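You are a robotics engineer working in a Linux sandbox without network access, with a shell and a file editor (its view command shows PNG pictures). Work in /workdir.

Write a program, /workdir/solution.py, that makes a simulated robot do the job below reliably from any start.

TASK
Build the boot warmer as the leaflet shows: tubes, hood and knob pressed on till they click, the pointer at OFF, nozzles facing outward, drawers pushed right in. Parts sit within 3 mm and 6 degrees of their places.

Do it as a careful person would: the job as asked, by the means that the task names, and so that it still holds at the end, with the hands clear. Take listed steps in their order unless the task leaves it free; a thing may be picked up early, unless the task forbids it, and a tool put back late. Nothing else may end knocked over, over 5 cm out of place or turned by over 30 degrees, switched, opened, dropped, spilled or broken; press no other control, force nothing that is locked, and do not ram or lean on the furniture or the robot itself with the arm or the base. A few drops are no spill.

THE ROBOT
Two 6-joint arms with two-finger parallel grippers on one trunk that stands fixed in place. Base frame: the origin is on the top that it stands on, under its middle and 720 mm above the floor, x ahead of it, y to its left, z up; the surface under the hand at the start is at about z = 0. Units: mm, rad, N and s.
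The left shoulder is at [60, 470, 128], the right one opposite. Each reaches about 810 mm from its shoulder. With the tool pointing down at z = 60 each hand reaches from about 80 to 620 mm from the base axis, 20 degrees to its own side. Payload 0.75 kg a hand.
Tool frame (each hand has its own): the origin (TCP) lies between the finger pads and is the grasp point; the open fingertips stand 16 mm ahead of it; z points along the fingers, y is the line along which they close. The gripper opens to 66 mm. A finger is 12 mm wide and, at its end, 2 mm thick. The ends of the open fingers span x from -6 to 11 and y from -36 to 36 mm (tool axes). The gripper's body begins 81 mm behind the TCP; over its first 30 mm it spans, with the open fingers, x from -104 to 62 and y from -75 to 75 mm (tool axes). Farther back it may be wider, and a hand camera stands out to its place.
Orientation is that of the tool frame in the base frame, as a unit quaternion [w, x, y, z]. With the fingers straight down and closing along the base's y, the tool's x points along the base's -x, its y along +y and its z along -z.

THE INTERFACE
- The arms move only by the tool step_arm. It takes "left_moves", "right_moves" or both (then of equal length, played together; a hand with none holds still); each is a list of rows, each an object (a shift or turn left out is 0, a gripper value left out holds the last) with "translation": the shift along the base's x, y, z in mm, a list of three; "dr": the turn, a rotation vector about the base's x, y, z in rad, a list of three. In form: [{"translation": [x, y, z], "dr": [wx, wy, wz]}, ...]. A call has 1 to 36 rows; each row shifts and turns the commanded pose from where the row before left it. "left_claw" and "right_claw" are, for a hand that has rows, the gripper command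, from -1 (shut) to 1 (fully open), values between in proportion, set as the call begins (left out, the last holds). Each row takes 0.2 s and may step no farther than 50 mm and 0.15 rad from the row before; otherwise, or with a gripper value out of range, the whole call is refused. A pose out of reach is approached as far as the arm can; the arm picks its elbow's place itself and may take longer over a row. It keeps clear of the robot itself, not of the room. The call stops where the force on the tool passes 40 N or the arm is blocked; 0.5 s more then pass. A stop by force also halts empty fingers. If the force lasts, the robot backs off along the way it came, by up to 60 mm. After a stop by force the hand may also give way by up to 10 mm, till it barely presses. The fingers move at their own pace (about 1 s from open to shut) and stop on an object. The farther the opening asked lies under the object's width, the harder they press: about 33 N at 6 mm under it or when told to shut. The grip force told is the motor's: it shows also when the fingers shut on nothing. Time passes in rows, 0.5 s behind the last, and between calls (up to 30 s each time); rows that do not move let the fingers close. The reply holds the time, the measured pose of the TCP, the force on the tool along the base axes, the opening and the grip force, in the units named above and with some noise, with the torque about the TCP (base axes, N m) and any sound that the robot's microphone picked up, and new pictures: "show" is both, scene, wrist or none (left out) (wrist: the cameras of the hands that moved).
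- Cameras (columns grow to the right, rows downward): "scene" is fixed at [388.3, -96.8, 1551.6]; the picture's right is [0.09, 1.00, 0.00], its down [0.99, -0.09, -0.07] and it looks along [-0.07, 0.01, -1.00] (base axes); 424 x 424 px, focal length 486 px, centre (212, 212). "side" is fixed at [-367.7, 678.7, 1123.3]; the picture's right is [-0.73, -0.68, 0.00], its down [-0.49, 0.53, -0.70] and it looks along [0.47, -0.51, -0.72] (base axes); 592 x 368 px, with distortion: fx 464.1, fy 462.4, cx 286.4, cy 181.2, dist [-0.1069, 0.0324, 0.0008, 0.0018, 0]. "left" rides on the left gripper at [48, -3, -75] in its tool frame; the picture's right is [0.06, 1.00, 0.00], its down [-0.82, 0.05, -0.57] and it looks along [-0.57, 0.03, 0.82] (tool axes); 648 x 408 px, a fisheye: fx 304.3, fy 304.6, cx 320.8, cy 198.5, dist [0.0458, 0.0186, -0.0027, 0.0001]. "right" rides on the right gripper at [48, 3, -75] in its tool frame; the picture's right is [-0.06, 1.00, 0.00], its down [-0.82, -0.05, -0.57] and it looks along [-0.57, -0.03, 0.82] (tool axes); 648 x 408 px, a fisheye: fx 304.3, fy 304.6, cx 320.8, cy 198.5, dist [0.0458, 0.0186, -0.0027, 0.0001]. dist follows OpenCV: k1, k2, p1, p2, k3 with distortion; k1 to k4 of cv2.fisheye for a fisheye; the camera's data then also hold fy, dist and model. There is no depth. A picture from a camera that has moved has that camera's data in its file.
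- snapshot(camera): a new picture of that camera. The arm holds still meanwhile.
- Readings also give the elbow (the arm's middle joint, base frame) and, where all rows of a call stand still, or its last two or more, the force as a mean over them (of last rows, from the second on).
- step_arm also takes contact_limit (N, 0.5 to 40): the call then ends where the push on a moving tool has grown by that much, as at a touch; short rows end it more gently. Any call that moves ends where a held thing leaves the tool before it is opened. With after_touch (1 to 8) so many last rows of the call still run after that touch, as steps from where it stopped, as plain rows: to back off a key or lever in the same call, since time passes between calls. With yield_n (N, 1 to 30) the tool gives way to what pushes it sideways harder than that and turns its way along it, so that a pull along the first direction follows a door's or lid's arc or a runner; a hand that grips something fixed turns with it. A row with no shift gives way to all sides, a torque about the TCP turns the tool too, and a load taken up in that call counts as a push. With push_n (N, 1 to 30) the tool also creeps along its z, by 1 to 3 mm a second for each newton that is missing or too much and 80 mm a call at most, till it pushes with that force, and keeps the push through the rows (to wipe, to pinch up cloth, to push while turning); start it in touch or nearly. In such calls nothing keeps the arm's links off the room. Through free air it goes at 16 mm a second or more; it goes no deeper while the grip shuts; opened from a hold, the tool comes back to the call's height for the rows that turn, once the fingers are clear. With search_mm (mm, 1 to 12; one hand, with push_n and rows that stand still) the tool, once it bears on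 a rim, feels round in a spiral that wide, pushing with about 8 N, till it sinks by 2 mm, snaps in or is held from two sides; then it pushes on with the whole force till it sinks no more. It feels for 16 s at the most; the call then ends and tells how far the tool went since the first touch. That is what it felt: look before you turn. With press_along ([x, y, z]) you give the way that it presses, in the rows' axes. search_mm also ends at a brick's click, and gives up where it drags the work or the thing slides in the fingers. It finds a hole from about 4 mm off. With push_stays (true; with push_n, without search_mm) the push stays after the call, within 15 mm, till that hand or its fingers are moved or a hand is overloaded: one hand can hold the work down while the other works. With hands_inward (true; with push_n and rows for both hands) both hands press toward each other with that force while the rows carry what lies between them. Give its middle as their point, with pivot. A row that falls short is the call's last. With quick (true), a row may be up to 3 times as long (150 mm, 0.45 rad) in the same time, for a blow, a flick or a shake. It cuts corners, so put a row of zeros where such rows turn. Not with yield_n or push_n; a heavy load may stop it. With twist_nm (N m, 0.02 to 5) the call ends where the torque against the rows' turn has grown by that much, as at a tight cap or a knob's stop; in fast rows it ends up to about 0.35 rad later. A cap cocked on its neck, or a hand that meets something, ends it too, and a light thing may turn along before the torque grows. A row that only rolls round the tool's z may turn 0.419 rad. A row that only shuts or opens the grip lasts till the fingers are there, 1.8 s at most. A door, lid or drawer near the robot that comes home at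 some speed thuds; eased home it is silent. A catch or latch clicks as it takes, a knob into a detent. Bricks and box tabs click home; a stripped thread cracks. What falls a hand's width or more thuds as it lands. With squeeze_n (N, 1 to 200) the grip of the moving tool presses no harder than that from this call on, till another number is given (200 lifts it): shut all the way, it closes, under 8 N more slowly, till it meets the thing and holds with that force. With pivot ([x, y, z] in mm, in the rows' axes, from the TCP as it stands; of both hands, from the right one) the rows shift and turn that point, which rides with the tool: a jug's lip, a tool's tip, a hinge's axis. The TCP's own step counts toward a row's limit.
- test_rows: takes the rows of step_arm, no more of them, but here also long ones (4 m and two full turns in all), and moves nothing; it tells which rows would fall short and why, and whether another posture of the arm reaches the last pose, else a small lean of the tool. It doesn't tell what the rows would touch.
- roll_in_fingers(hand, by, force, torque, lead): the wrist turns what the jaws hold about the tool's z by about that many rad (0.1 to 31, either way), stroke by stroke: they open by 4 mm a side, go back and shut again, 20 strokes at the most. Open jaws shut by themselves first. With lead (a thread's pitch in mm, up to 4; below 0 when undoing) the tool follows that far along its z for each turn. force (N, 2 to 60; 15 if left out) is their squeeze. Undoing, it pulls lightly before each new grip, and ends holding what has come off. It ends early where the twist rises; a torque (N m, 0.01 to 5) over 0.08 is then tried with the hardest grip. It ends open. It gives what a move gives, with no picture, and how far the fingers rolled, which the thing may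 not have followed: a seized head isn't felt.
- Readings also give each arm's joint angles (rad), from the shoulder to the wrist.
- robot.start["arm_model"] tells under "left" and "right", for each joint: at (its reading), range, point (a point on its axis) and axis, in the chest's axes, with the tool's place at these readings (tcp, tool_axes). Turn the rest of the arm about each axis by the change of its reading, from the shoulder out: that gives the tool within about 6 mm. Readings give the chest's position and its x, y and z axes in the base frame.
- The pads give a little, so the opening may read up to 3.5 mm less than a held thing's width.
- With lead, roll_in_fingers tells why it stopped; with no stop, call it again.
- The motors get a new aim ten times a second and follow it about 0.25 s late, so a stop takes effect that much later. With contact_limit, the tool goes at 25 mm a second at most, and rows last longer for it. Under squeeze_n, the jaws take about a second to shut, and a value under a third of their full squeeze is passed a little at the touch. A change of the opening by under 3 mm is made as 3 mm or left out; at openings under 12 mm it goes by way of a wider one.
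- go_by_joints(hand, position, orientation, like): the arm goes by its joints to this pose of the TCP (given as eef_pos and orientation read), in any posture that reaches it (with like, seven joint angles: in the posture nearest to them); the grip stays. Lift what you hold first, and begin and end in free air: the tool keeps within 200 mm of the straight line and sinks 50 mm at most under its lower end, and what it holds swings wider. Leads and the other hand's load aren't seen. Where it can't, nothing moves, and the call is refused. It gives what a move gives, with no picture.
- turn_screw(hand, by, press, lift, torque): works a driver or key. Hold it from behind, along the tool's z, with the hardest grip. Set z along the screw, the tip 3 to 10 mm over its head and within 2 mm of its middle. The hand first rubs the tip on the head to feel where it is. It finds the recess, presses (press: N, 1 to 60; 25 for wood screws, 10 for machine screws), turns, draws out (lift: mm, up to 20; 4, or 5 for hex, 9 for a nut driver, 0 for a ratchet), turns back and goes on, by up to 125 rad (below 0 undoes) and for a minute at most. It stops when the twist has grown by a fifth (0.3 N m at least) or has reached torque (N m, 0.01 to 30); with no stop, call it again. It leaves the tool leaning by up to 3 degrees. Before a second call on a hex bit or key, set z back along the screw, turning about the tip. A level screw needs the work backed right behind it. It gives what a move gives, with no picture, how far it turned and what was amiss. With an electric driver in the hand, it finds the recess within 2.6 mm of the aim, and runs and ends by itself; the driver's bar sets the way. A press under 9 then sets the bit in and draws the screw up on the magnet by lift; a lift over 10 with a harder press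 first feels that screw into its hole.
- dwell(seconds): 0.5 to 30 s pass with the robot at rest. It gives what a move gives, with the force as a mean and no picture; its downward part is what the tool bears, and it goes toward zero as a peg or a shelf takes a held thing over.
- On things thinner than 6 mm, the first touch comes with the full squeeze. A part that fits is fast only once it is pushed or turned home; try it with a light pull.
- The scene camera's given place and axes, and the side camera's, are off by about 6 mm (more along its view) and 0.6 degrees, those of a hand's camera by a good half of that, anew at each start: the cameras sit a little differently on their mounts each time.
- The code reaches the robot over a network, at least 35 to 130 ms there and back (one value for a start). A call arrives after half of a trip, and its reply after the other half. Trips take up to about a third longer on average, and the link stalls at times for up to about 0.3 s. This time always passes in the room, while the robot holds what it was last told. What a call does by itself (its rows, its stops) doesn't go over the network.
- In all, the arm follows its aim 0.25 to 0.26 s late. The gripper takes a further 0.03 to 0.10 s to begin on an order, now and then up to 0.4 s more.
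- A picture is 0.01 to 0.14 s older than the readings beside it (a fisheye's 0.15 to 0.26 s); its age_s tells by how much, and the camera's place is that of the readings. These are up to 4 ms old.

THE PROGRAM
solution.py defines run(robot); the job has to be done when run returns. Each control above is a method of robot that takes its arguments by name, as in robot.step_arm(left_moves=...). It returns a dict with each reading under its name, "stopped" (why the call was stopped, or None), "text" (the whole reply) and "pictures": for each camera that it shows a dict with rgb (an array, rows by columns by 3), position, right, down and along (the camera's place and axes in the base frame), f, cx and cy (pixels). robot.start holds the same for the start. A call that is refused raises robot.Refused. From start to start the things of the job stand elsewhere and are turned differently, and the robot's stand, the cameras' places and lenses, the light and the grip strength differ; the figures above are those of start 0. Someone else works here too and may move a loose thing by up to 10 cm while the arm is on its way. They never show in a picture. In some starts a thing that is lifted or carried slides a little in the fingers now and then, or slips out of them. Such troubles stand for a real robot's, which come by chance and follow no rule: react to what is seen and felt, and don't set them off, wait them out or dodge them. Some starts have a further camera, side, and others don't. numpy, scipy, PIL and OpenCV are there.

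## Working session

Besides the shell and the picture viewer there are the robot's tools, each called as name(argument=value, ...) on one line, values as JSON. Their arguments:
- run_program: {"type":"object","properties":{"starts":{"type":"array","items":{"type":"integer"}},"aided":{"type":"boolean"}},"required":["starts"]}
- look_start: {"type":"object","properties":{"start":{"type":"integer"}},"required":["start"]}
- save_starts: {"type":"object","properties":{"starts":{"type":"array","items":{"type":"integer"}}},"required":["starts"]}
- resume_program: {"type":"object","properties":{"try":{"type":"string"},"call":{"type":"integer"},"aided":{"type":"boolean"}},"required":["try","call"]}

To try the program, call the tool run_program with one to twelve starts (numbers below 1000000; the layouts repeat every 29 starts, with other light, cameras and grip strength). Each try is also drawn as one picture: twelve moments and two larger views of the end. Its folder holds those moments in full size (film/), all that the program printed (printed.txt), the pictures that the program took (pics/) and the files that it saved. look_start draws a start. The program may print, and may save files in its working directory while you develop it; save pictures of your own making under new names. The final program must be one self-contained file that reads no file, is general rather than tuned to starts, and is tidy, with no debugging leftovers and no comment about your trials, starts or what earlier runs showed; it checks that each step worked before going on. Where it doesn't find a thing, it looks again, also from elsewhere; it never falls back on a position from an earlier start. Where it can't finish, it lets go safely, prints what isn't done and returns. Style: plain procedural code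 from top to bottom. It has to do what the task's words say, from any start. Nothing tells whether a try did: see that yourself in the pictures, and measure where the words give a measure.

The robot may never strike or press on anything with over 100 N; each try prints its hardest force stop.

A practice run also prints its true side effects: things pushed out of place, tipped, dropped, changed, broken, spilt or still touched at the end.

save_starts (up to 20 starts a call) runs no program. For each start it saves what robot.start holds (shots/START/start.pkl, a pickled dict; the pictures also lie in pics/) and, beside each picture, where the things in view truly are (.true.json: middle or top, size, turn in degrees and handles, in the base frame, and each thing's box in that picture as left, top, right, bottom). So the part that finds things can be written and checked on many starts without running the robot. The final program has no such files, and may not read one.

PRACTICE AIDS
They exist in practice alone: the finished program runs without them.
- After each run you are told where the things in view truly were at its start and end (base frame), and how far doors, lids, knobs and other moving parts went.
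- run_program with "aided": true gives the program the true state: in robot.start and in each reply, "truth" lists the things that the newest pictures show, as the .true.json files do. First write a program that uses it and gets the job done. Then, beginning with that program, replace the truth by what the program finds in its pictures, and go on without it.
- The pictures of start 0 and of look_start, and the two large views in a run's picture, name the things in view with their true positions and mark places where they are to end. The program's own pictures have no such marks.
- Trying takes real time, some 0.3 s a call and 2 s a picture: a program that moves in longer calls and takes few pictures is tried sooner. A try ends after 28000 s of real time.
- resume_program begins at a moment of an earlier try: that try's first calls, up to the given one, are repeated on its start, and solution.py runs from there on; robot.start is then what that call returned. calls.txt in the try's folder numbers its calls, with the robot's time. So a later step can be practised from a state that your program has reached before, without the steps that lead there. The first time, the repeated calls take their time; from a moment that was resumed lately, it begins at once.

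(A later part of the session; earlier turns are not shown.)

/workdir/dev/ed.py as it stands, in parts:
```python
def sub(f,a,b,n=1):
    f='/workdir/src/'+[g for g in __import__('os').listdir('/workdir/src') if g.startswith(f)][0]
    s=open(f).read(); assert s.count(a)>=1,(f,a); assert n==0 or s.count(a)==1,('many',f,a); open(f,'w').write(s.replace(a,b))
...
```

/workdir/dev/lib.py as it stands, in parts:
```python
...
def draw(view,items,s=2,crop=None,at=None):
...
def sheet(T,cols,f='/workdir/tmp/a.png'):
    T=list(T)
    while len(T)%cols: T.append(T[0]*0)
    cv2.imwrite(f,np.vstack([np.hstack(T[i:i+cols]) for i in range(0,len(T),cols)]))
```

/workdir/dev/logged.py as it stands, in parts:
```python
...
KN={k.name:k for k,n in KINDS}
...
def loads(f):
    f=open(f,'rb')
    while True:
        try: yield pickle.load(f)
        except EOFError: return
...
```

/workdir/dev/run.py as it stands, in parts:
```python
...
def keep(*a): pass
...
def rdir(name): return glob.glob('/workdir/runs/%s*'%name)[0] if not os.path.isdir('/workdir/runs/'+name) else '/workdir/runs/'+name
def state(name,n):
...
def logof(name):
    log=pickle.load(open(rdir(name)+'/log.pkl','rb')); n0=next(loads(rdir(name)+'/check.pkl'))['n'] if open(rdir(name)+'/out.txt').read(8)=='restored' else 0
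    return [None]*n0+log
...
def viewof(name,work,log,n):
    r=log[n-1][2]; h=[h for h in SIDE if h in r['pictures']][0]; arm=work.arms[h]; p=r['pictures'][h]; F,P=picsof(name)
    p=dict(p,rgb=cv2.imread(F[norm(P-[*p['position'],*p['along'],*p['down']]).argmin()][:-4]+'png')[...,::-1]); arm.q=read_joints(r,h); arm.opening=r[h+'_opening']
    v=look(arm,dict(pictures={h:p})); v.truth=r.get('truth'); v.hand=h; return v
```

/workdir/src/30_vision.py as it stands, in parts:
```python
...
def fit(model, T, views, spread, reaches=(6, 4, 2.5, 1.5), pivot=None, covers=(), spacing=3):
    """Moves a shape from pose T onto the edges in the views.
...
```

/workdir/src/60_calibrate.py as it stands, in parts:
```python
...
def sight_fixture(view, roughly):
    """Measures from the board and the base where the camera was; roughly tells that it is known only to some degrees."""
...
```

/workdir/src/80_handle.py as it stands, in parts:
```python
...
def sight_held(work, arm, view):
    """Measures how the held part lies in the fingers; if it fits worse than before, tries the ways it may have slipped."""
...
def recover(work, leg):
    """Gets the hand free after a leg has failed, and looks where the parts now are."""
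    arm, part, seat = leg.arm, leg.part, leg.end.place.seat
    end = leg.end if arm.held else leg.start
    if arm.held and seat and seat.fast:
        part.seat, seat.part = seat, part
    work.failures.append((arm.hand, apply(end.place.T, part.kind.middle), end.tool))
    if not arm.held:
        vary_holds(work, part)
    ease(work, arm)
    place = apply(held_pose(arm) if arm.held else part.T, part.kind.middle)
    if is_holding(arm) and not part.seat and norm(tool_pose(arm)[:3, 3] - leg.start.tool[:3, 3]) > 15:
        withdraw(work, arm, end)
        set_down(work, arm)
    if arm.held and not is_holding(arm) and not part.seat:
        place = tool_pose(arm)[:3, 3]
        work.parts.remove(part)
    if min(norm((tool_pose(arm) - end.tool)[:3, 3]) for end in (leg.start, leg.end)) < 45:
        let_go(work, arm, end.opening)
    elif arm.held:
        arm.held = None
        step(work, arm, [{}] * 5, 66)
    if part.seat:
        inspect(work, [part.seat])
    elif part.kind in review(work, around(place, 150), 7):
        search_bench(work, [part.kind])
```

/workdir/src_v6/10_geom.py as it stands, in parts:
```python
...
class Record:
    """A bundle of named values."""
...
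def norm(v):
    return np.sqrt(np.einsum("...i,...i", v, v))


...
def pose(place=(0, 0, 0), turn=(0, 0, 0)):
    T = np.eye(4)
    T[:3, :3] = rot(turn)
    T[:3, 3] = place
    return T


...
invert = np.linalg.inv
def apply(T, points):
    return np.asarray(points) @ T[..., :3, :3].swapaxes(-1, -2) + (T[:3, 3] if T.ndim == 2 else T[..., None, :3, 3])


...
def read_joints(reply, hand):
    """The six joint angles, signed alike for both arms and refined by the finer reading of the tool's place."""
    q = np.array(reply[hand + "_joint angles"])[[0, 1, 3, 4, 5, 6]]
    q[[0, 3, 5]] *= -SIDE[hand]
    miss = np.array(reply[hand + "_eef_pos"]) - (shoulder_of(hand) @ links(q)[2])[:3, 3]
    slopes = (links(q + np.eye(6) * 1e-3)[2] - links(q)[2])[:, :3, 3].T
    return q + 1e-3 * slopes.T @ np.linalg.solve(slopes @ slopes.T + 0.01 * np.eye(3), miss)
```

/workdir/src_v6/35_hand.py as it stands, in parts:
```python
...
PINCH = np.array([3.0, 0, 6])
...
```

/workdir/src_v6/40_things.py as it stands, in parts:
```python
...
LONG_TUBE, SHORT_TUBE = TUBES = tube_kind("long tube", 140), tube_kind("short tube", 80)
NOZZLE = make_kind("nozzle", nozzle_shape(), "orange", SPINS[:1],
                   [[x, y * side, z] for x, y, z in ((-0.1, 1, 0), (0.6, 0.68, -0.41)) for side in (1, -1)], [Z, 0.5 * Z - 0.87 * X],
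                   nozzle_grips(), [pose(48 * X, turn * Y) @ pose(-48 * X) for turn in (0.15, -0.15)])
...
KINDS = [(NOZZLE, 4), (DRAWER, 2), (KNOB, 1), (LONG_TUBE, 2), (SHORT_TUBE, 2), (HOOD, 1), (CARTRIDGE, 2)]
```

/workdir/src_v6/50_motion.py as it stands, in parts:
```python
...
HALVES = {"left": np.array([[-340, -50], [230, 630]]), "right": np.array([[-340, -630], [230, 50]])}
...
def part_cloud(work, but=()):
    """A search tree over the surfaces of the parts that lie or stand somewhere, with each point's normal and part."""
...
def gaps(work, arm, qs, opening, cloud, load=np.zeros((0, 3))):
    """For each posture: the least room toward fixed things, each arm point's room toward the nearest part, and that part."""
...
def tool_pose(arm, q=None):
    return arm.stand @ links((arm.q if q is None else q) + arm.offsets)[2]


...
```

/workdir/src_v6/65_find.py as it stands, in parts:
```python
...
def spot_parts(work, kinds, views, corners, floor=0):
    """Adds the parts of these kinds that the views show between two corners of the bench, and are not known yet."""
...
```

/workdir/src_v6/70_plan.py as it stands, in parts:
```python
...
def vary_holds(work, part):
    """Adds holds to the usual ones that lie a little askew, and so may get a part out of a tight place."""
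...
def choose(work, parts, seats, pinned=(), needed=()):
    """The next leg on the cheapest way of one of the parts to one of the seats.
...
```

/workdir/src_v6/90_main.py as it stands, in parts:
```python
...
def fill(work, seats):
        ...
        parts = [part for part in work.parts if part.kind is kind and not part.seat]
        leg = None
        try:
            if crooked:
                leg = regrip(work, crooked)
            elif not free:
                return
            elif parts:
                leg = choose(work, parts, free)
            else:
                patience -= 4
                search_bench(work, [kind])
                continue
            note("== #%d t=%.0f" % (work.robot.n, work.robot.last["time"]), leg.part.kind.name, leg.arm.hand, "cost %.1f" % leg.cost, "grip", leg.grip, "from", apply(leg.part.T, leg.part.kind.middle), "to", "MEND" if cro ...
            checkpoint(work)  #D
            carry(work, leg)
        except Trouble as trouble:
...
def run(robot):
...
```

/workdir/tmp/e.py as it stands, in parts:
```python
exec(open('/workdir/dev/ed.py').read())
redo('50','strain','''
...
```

```bash
cd /workdir; export OMP_NUM_THREADS=1 OPENBLAS_NUM_THREADS=1; nproc; cat > tmp/q2.py <<'E'
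exec(open('/workdir/dev/run.py').read())
name='031_start121'; log=logof(name); work=state(name,70)
views=[viewof(name,work,log,n) for n in range(1,30) if 'left' in log[n-1][2].get('pictures',{})]
print(len(views),[round(sight_fixture(v,False).met,2) for v in views])
work.parts=[]; spot_parts(work,[k for k,_ in KINDS],views,HALVES['left']); print([(p.kind.name,round(p.met,2)) for p in work.parts])
name='031_start123'; log=logof(name); work=state(name,383); arm=work.arms['right']
K=[k for k in loads(rdir(name)+'/keep.pkl') if k['name']=='long tube' and 384<=k['n']<=395]
part=[p for p in work.parts if p.kind is LONG_TUBE and p.T[1,3]<0][0]
part.in_hand=invert(tool_pose(arm,read_joints(log[387][2],'right')))@K[1]['T']; part.met_in_hand=0; part.width=31; part.pinched=apply(invert(part.in_hand),PINCH)*[0,0,1]; arm.held=part
for n in (393,394,395):
    v=viewof(name,work,log,n); t=time.time(); sight_held(work,arm,v); print(time.time()-t,apply(part.T,part.kind.middle)+work.B,[t['centre'] for t in v.truth if 'long' in t['name']])
E
python3 tmp/q2.py
```

```text
1
16 [np.float64(0.77), np.float64(0.7), np.float64(0.68), np.float64(0.68), np.float64(0.66), np.float64(0.7), np.float64(0.41), np.float64(0.61), np.float64(0.66), np.float64(0.64), np.float64(0.59), np.float64(0.62), np.float64(0.66), np.float64(0.56), np.float64(0.59), np.float64(0.67)]
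   spot nozzle 0.66 [ 93.9 215.3  49. ]
   spot nozzle 0.54 [ 94.  295.2  48.8]
   spot drawer 0.56 [-88.  228.4  21.6]
   spot long tube 0.60 [105.2 385.3  89. ]
   spot long tube 0.58 [105.2 385.2  89. ]
   spot short tube 0.60 [-13.4 317.2  27.6]
   spot short tube 0.60 [-13.4 317.2  27.6]
   spot long tube 0.44 [ 11.6 300.5  27.1]
   spot long tube 0.44 [ 11.6 300.4  27.1]
   spot short tube 0.41 [105.1 385.2  59.8]
   spot hood 0.76 [-133.2  384.6   25.1]
   spot hood 0.35 [-145.4  350.1   22.5]
   spot hood 0.27 [138.4 158.7  24.5]
   spot cartridge 0.68 [140.8 142.   31.1]
[('nozzle', np.float64(0.66)), ('nozzle', np.float64(0.54)), ('drawer', np.float64(0.56)), ('long tube', np.float64(0.6)), ('short tube', np.float64(0.6)), ('hood', np.float64(0.76)), ('cartridge', np.float64(0.68))]
   held 0.62 374 [-0.4 -5.7  0.   5.4  0.9 28.4] open 30.2 
4.660653591156006 [ 448.9 -407.6  107.4] [[400.0, 311.0, 27.0], [449.0, -407.0, 107.0]]
   held 0.66 439 [ 8.1  3.3  0.4 -0.2  0.4 -2.3] open 31.7 
4.406364679336548 [ 395.6 -149.2  157.6] [[400.0, 311.0, 27.0], [396.0, -150.0, 157.0]]
   held 0.65 451 [ 7.8 -0.7 -0.3  0.1  0.2 -4.5] open 37.1 
2.862091541290283 [ 387.5 -112.7  157. ] [[400.0, 311.0, 27.0], [389.0, -114.0, 157.0]]
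```

```bash
cd /workdir; export OMP_NUM_THREADS=1 OPENBLAS_NUM_THREADS=1; cat > tmp/q3.py <<'E'
exec(open('/workdir/dev/run.py').read())
import multiprocessing as mp
def note(*a): pass
new_view=make_view
def old_view(picture,camera,casts):
    rgb = picture["rgb"].astype(np.float32)
    few = rgb[::4, ::4].reshape(-1, 3) + 1
    plain = few[(few.max(1) < 1.32 * few.min(1)) & (few.max(1) < 250) & (few.mean(1) > 0.7 * np.percentile(few.mean(1), 90))]
    cast = np.median(plain / plain.mean(1, keepdims=True), 0) if len(plain) > 200 else np.ones(3)
    v=new_view(picture,camera,[cast]*25); return v
def job(name):
    global make_view
    log=logof(name); work=state(name,10**6); R=[]
    for k in loads(rdir(name)+'/keep.pkl'):
        if k['name'] not in KN or not log[k['n']-1][2].get('pictures'): continue
        kind=KN[k['name']]; o=[]
        for make_view in (old_view,new_view):
            v=viewof(name,work,log,k['n'])
            f=fit(kind.model,k['T'],[v],[.05]*3+[2.5]*3,(2.5,1.5),pose(apply(k['T'],kind.middle))); o.append(f.met)
        jump=0; r=log[k['n']-1][2]; arm=work.arms[v.hand]
        if r[v.hand+'_grasp_force']>10 and o[1]<0.55 and arm.opening>8:
            part=Record(kind=kind,in_hand=invert(v.tool)@k['T'],met_in_hand=0,width=arm.opening+1); part.pinched=apply(invert(part.in_hand),PINCH); arm.held=part
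            sight_held(work,arm,v); jump=norm(apply(part.T,kind.hull)-apply(k['T'],kind.hull)).mean()+1e-6
        R.append((name,k['n'],kind.name,*o,jump))
    return R
names=[os.path.basename(d) for d in sorted(glob.glob('runs/031*'))]+['027_start100','027_start101','027_start97','027_start98']
with mp.Pool(os.cpu_count()) as p: R=sum(p.map(job,names),[])
np.set_printoptions(precision=3)
for nm in KN:
    a=np.array([r[3:5] for r in R if r[2]==nm and '121' not in r[0]]); print(nm,len(a),a.mean(0),np.percentile(a[:,1]-a[:,0],[0,2,50,98,100]))
print(sum(r[5]>0 for r in R),[r for r in R if r[5]>3])
E
time python3 tmp/q3.py
```

```text
nozzle 541 [0.631 0.631] [-0.12  -0.039  0.     0.022  0.222]
drawer 228 [0.557 0.558] [-0.063 -0.011 -0.     0.031  0.045]
knob 117 [0.707 0.705] [-0.03  -0.028 -0.     0.012  0.164]
long tube 170 [0.579 0.579] [-0.011 -0.006 -0.     0.005  0.008]
short tube 140 [0.603 0.603] [-0.005 -0.004  0.     0.005  0.011]
hood 91 [0.86 0.86] [-0.006 -0.003 -0.     0.001  0.002]
cartridge 215 [0.817 0.816] [-0.023 -0.006 -0.     0.002  0.011]
242 [('031_start111', 608, 'nozzle', np.float64(0.34865184203139554), np.float64(0.3448002216989467), np.float64(3.7915889206357187)), ('031_start111', 609, 'nozzle', np.float64(0.35996785345442656), np.float64(0.3541116500964615), np.float64(3.675448197215483)), ('031_start123', 393, 'long tube', np.float64(0.24901316944263352), np.float64(0.24774339501092682), np.float64(30.45194030030754))]
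real	8m2.549s
user	14m31.461s
sys	0m4.635s
```

```bash
cd /workdir; grep -n "^==\|!!" runs/031_start111/out.txt | cut -c1-170 | tail -12; awk '/^== #/{n=substr($2,2)+0} n>=560' runs/031_start111/out.txt | grep -B32 -A14 "passed its limit" | cut -c1-170 | head -70
```

```text
208:== #300 t=615 long tube right cost 1.6 grip 107 from [  71.1 -430.    22.7] to seat [ 43.4 -95.2  79. ]
230:== #336 t=686 long tube left cost 3.8 grip 107 from [ -7. 440.  23.] to seat [43.2 94.8 79. ]
251:== #375 t=749 short tube left cost 0.6 grip 55 from [-48.9 440.9  22. ] to seat [-42.7  94.5  79. ]
273:== #410 t=804 short tube right cost 1.1 grip 60 from [ -53.5 -452.3   22.3] to seat [-42.2 -95.2  79. ]
294:== #440 t=853 nozzle left cost 0.0 grip 4 from [ 93.6 295.6  49.7] to seat [-42.7  94.7 159.7]
313:== #473 t=906 nozzle right cost 3.4 grip 622 from [ 100.  -162.4   24. ] to seat [-43.  -95.2 159.7]
333:== #508 t=982 nozzle right cost 3.6 grip 56 from [ 138.5 -329.7   20.5] to seat [ 43.   95.1 219.7]
354:== #542 t=1046 nozzle left cost 22.6 grip 499 from [ 96.4 160.9  26.9] to holder [ 42.4 -95.3 219.7]
358:!! TROUBLE #548 stopped in row 1 (left hand): the force on the tool passed its limit at 40 N (the readings are from after the stop); the commanded pose is now the mea
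362:== #561 t=1114 nozzle left cost 12.9 grip 1471 from [ 97.6 160.2  27.4] to flat [-174.9  187.4   23.9]
375:== #593 t=1179 nozzle right cost 3.4 grip 724 from [-187.   160.6   22. ] to seat [ 42.6 -95.4 219.7]
398:== #632 inspect
```

```bash
cd /workdir; export OMP_NUM_THREADS=1 OPENBLAS_NUM_THREADS=1; sed -n 354,375p runs/031_start111/out.txt | cut -c1-170; cat src/35_hand.py; cat > tmp/q4.py <<'E'
exec(open('/workdir/dev/run.py').read())
name='031_start111'; log=logof(name); work=state(name,542); V=[]; h='left'; arm=work.arms[h]
part=[p for p in work.parts if p.kind is NOZZLE and not p.seat][0]; cloud=part_cloud(work,[part])
for n in range(543,553):
    nm,k,r=log[n-1]; q=read_joints(r,h); T=tool_pose(arm,q)
    f,l,o=gaps(work,arm,q[None],r[h+'_opening'],cloud)
    print(n,len(k.get('left_moves',[])),T[:3,3],T[:3,2].round(2),np.array(r[h+'_ft_force']),np.array(r[h+'_torque'])*10,r[h+'_opening'],'gap',f,l.min().round(1),l.argmin(),getattr(getattr(o[0,l.argmin()],'kind',0),'name',0),q*57.3)
    if h in r['pictures']: V.append(viewof(name,work,log,n))
sheet([draw(v,[(NOZZLE.model,part.T)],1) for v in V[:4]],2)
E
python3 tmp/q4.py
```

```text
== #542 t=1046 nozzle left cost 22.6 grip 499 from [ 96.4 160.9  26.9] to holder [ 42.4 -95.3 219.7]
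   seen 0.69 [-1.4 -2.7 -1.1  1.6 -1.3  1.4] err[ 1.  -0.5  1.3] yaw -52/-52 tilt 103/104
   seen 0.66 [ 0.7  0.1  0.5 -0.8  1.3 -1.1] err[0.3 0.9 0.2] yaw -52/-52 tilt 104/104
   #548 stopped in row 1 (left hand): the force on the tool passed its limit at 40 N (the readings are from after the stop); the commanded pose is now the measured one []
!! TROUBLE #548 stopped in row 1 (left hand): the force on the tool passed its limit at 40 N (the readings are from after the stop); the commanded pose is now the measure
   support 0.48 5061 [-0.1  0.  -0.1  1.1  0.1  1.2] 2
   support 0.68 6207 [-0.  -0.2 -0.1  0.7  0.1  0.3] 2
   again nozzle 0.61 1836 [ 0.4 -0.7  0.2]
== #561 t=1114 nozzle left cost 12.9 grip 1471 from [ 97.6 160.2  27.4] to flat [-174.9  187.4   23.9]
   seen 0.68 [-0.5 -0.6 -0.  -0.  -0.9  0.6] err[-0.4  0.4  1. ] yaw -51/-52 tilt 103/104
   seen 0.63 [-0.5 -0.8  0.  -0.   0.4  0. ] err[-0.5  0.7  1. ] yaw -51/-52 tilt 103/104
   at [ 0.1  0.2 -0.1  0.1  0.3 -0.9] [-3.   2.8 -0. ]
   shut 31.5 32.7 [-3.4  3.7  0.8]
   held 0.58 247 [-2.6 -3.4  1.   1.  -0.1  0.8] open 31.5 err[-0.2  0.6 -0.7] yaw -53/-53 tilt 106/104
   held 0.71 340 [ 0.7  0.   0.  -0.1  0.   0.2] open 31.5 err[ 0.  -0.  -0.7] yaw -76/-77 tilt 115/113
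   held 0.63 321 [ 3.2  0.2  0.2  0.1  0.3 -0.2] open 31.5 err[-0.2  0.   0.3] yaw -76/-75 tilt 114/112
   mouth [0. 0.] [-0.1 -1.   5.2] [0.1 1.7 0.8]
      feed 0.1 lag 1.2 [ 0.7 -0.1  1.3] [ 1.1 -0.9  1.5]
      feed -4.9 lag 1.9 [ 0.9 -0.3 -3. ] [0.4 0.7 6.1]
      feed -9.9 lag 6.9 [ 2.3 -3.  -3. ] [-0.8  3.5 16.2]
   left 0.72 err[-1.   0.6  1. ] yaw -78/-77 tilt 114/115
== #593 t=1179 nozzle right cost 3.4 grip 724 from [-187.   160.6   22. ] to seat [ 42.6 -95.4 219.7]


# ---------------------------------------------------------------- the hand

def finger_shape(side, sections):
    """A shut finger, from sections that give z, the span along x and the span along y."""
    return shape(loft([rectangle((x1 - x0) / 2, (y1 - y0) / 2, z, ((x0 + x1) / 2, side * (y0 + y1) / 2))
                       for z, x0, x1, y0, y1 in sections], "dark"))


def body_shape():
    """The hand behind its fingers: rail, camera, camera block and wrist."""
    boxes = [([-12, -75, -100], [38, 75, -74]), ([38, -12, -96], [63, 12, -71]), ([-112, -22, -131], [-68, 22, -89]),
             ([-68, -20, -130], [-12, 20, -100]), ([-42, -25, -130], [22, 25, -100])]
    return shape(*[block(low, high, "dark") for low, high in boxes])


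def finger_points(side):
    near, far = scatter(FINGERS[side], 3)[0], scatter(FINGERS[side], 8)[0]
    return np.vstack([near[near[:, 2] > -14], far[far[:, 2] <= -14]])


FINGER = [(-76, -15, 32, 7, 25.6), (-54, -26, 33, 6.2, 25.6), (-47, -24, 31.5, 5.8, 25.6), (-38, -20.5, 21, 5.2, 24.5),
          (-26.2, -16.2, 16.75, 4.06, 20.66), (15.05, -1.25, 8.75, -0.1, 1.6)]
PINCH = np.array([3.0, 0, 6])
HAND_CAMERA = frame([48, 0, -75], np.array([-0.57, 0, 0.82]), -X)
HAND_LENS = dict(f=304, fy=304, cx=321, cy=199, dist=[0.046, 0.019, -0.003, 0], model="fisheye")
FINGERS = {side: finger_shape(side, FINGER) for side in (1, -1)}
BODY_POINTS, BODY_CORNERS = scatter(body_shape(), 11)[0], np.unique(body_shape().quads.reshape(-1, 3), axis=0)
FINGER_POINTS = np.vstack([finger_points(1), finger_points(-1)])
FOREARM_POINTS, WRIST_POINTS = np.outer(np.arange(0, 301, 30), Z), np.outer([0, 25, 50], Z)


def finger_covers(tool, opening):
    return [(FINGERS[side], tool @ pose(side * opening / 2 * Y)) for side in (1, -1)]


def hand_points(opening):
    return FINGER_POINTS + np.outer(np.where(np.arange(len(FINGER_POINTS)) < len(FINGER_POINTS) / 2, 0.5, -0.5) * opening, Y)
543 0 [ 48.5 393.4 399.7] [ 0.3 -0.2 -0.9] [0.  0.4 0.2] [0.  0.2 0.1] 51.2 gap [207.] 52.0 1142 0 [-15.1  -7.   66.8  -2.6 100.  -84.6]
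544 34 [-85.  296.1  53.5] [ 0.1  0.3 -0.9] [ 0.6 -0.4  2.1] [0.5 0.3 0.4] 54.4 gap [25.1] 52.0 1142 0 [-56.1   4.  123.3  19.9  66.2  76.7]
545 8 [ 57.1 196.3  78.1] [ 0.4 -0.2 -0.9] [-2.2  1.2  0.2] [1.2 0.5 0.4] 54.4 gap [28.3] 11.1 723 short tube [-46.2  10.5 111.5  21.   33.6  84.1]
546 2 [ 69.4 189.1  68.5] [ 0.5 -0.2 -0.8] [ 0.  -1.2  1.9] [0.4 0.4 0. ] 54.4 gap [14.3] 8.4 723 short tube [-45.7  12.2 113.3  26.5  25.4  79.1]
547 3 [ 74.3 186.1  55.6] [ 0.5 -0.3 -0.8] [-4.3  0.6  5.6] [2.1 1.6 0.6] 54.2 gap [1.3] 7.2 723 short tube [-45.4  14.4 113.3  28.5  22.7  77.2]
548 1 [ 77.4 180.2  55. ] [ 0.5 -0.3 -0.8] [ 1.3 -4.2 -0.1] [ 0.1 -0.3 -0.2] 54.0 gap [2.1] 2.7 723 short tube [-45.7  15.3 112.2  29.1  22.6  76.7]
549 1 [ 77.1 180.1  55. ] [ 0.5 -0.3 -0.8] [ 1.1 -1.7  1.4] [-0.3 -0.2 -0.4] 54.2 gap [2.1] 2.7 723 short tube [-45.7  15.3 112.2  28.9  22.6  77. ]
550 5 [ 77.1 180.2  55.1] [ 0.5 -0.3 -0.8] [ 0.9 -1.3  0.6] [-0.6 -0.4 -0.6] 54.2 gap [2.2] 2.7 723 short tube [-45.7  15.3 112.2  28.9  22.6  77. ]
551 2 [ 71.  184.8  63.9] [ 0.5 -0.3 -0.8] [ 2.7 -2.7 -2.3] [-0.6 -0.4 -0.4] 54.4 gap [9.8] 5.1 723 short tube [-46.   13.2 113.   27.8  24.3  77.8]
552 4 [ 61.4 189.1  78.7] [ 0.5 -0.3 -0.8] [ 2.6 -3.3 -1.3] [-0.8  0.1 -0.3] 54.4 gap [25.4] 9.9 723 short tube [-46.6  10.  114.6  27.3  25.6  78. ]
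```

View /workdir/tmp/a.png

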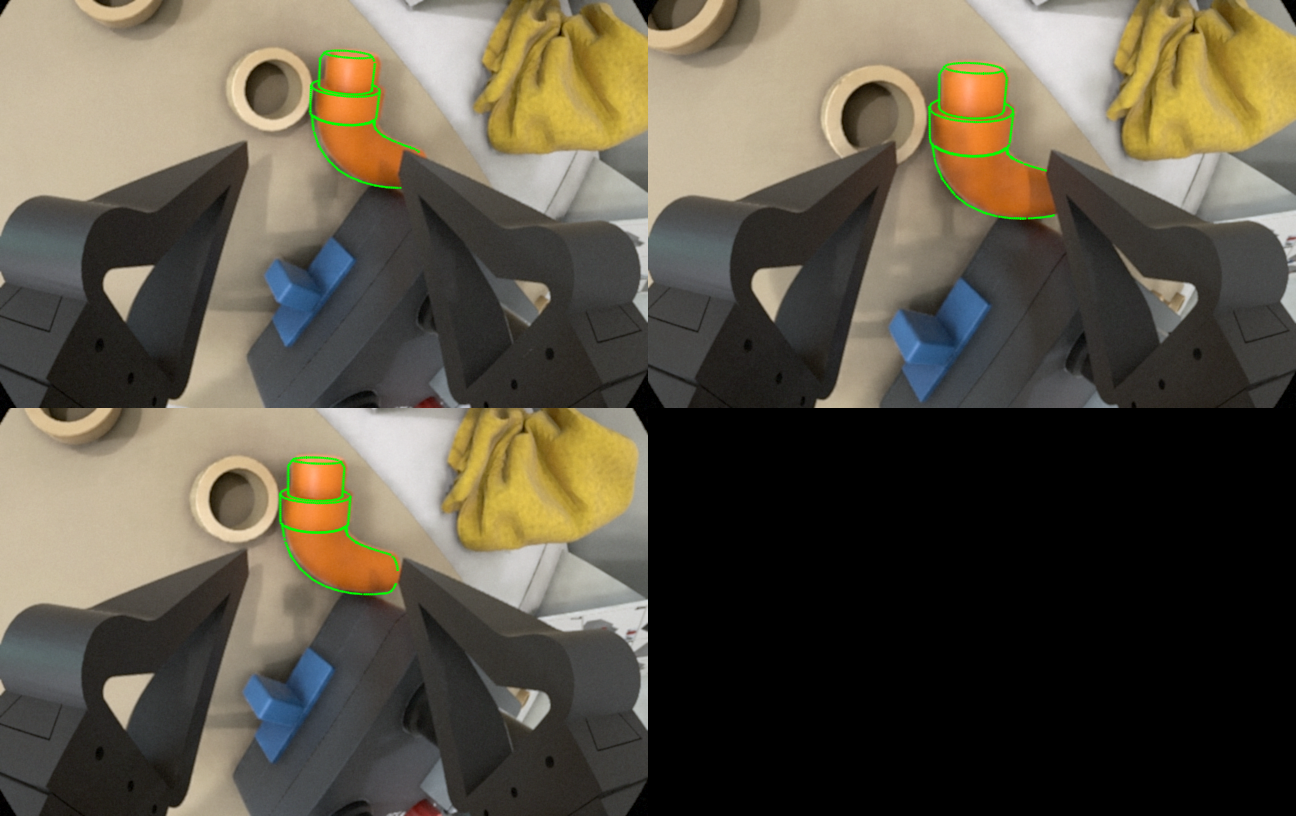

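```bash
cd /workdir; export OMP_NUM_THREADS=1 OPENBLAS_NUM_THREADS=1; python3 - <<'E'
exec(open('/workdir/dev/ed.py').read())
open('/workdir/src/70_plan.py','a').write('''

def plan(work, parts, seats):
    """Chooses the next leg; where the usual holds are tight or will not do, also from holds that lie askew."""
    for limit in (15, np.inf, np.inf):
        with suppress(NoWay):
            leg = choose(work, parts, seats)
            if leg.cost < limit or leg.grip >= len(leg.part.kind.holds.rows):
                return leg
        for part in parts:
            vary_holds(work, part)
    return choose(work, parts, seats)
''')
sub('90','leg = choose(work, parts, free)','leg = plan(work, parts, free)')
sub('90','''150), 7)
                for part in parts:
                    vary_holds(work, part)
''','''150), 7)
''')
E
grep -n "\bplan\b" src/*.py | grep -v '"""' ; sh dev/build.sh; cat > tmp/q5.py <<'E'
exec(open('/workdir/dev/run.py').read())
for name,n,kind in (('031_start111',542,NOZZLE),('030_start111',415,LONG_TUBE),('030_start111',459,LONG_TUBE)):
  for seed in range(3):
    work=state(name,n); work.dice=np.random.default_rng(seed); t=time.time()
    try:
        leg=plan(work,[p for p in work.parts if p.kind is kind and not p.seat],[s for s in work.seats if s.kind is kind and not s.part]); print(name,n,round(leg.cost,1),leg.grip,len(kind.holds.rows),leg.end.place.T[:3,3],round(time.time()-t))
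    except NoWay as e: print(e,round(time.time()-t))
E
python3 tmp/q5.py
```

```text
src/70_plan.py:231:def plan(work, parts, seats):
src/90_main.py:39:                leg = plan(work, parts, free)
031_start111 542 14.1 1609 943 [-161.2 -111.6   23.9] 6
031_start111 542 11.8 1375 943 [-165.   -98.3   23.9] 6
031_start111 542 11.8 1313 943 [-161.2 -111.6   23.9] 6
030_start111 415 16.4 136 140 [ 42.6 -95.6  79. ] 4
030_start111 415 16.4 136 140 [ 42.6 -95.6  79. ] 4
030_start111 415 16.4 136 140 [ 42.6 -95.6  79. ] 4
030_start111 459 22.1 180 140 [ 105.2 -385.1   27. ] 3
there is no way to move the long tube 7
030_start111 459 22.6 179 140 [ 105.2 -385.1   27. ] 3
```

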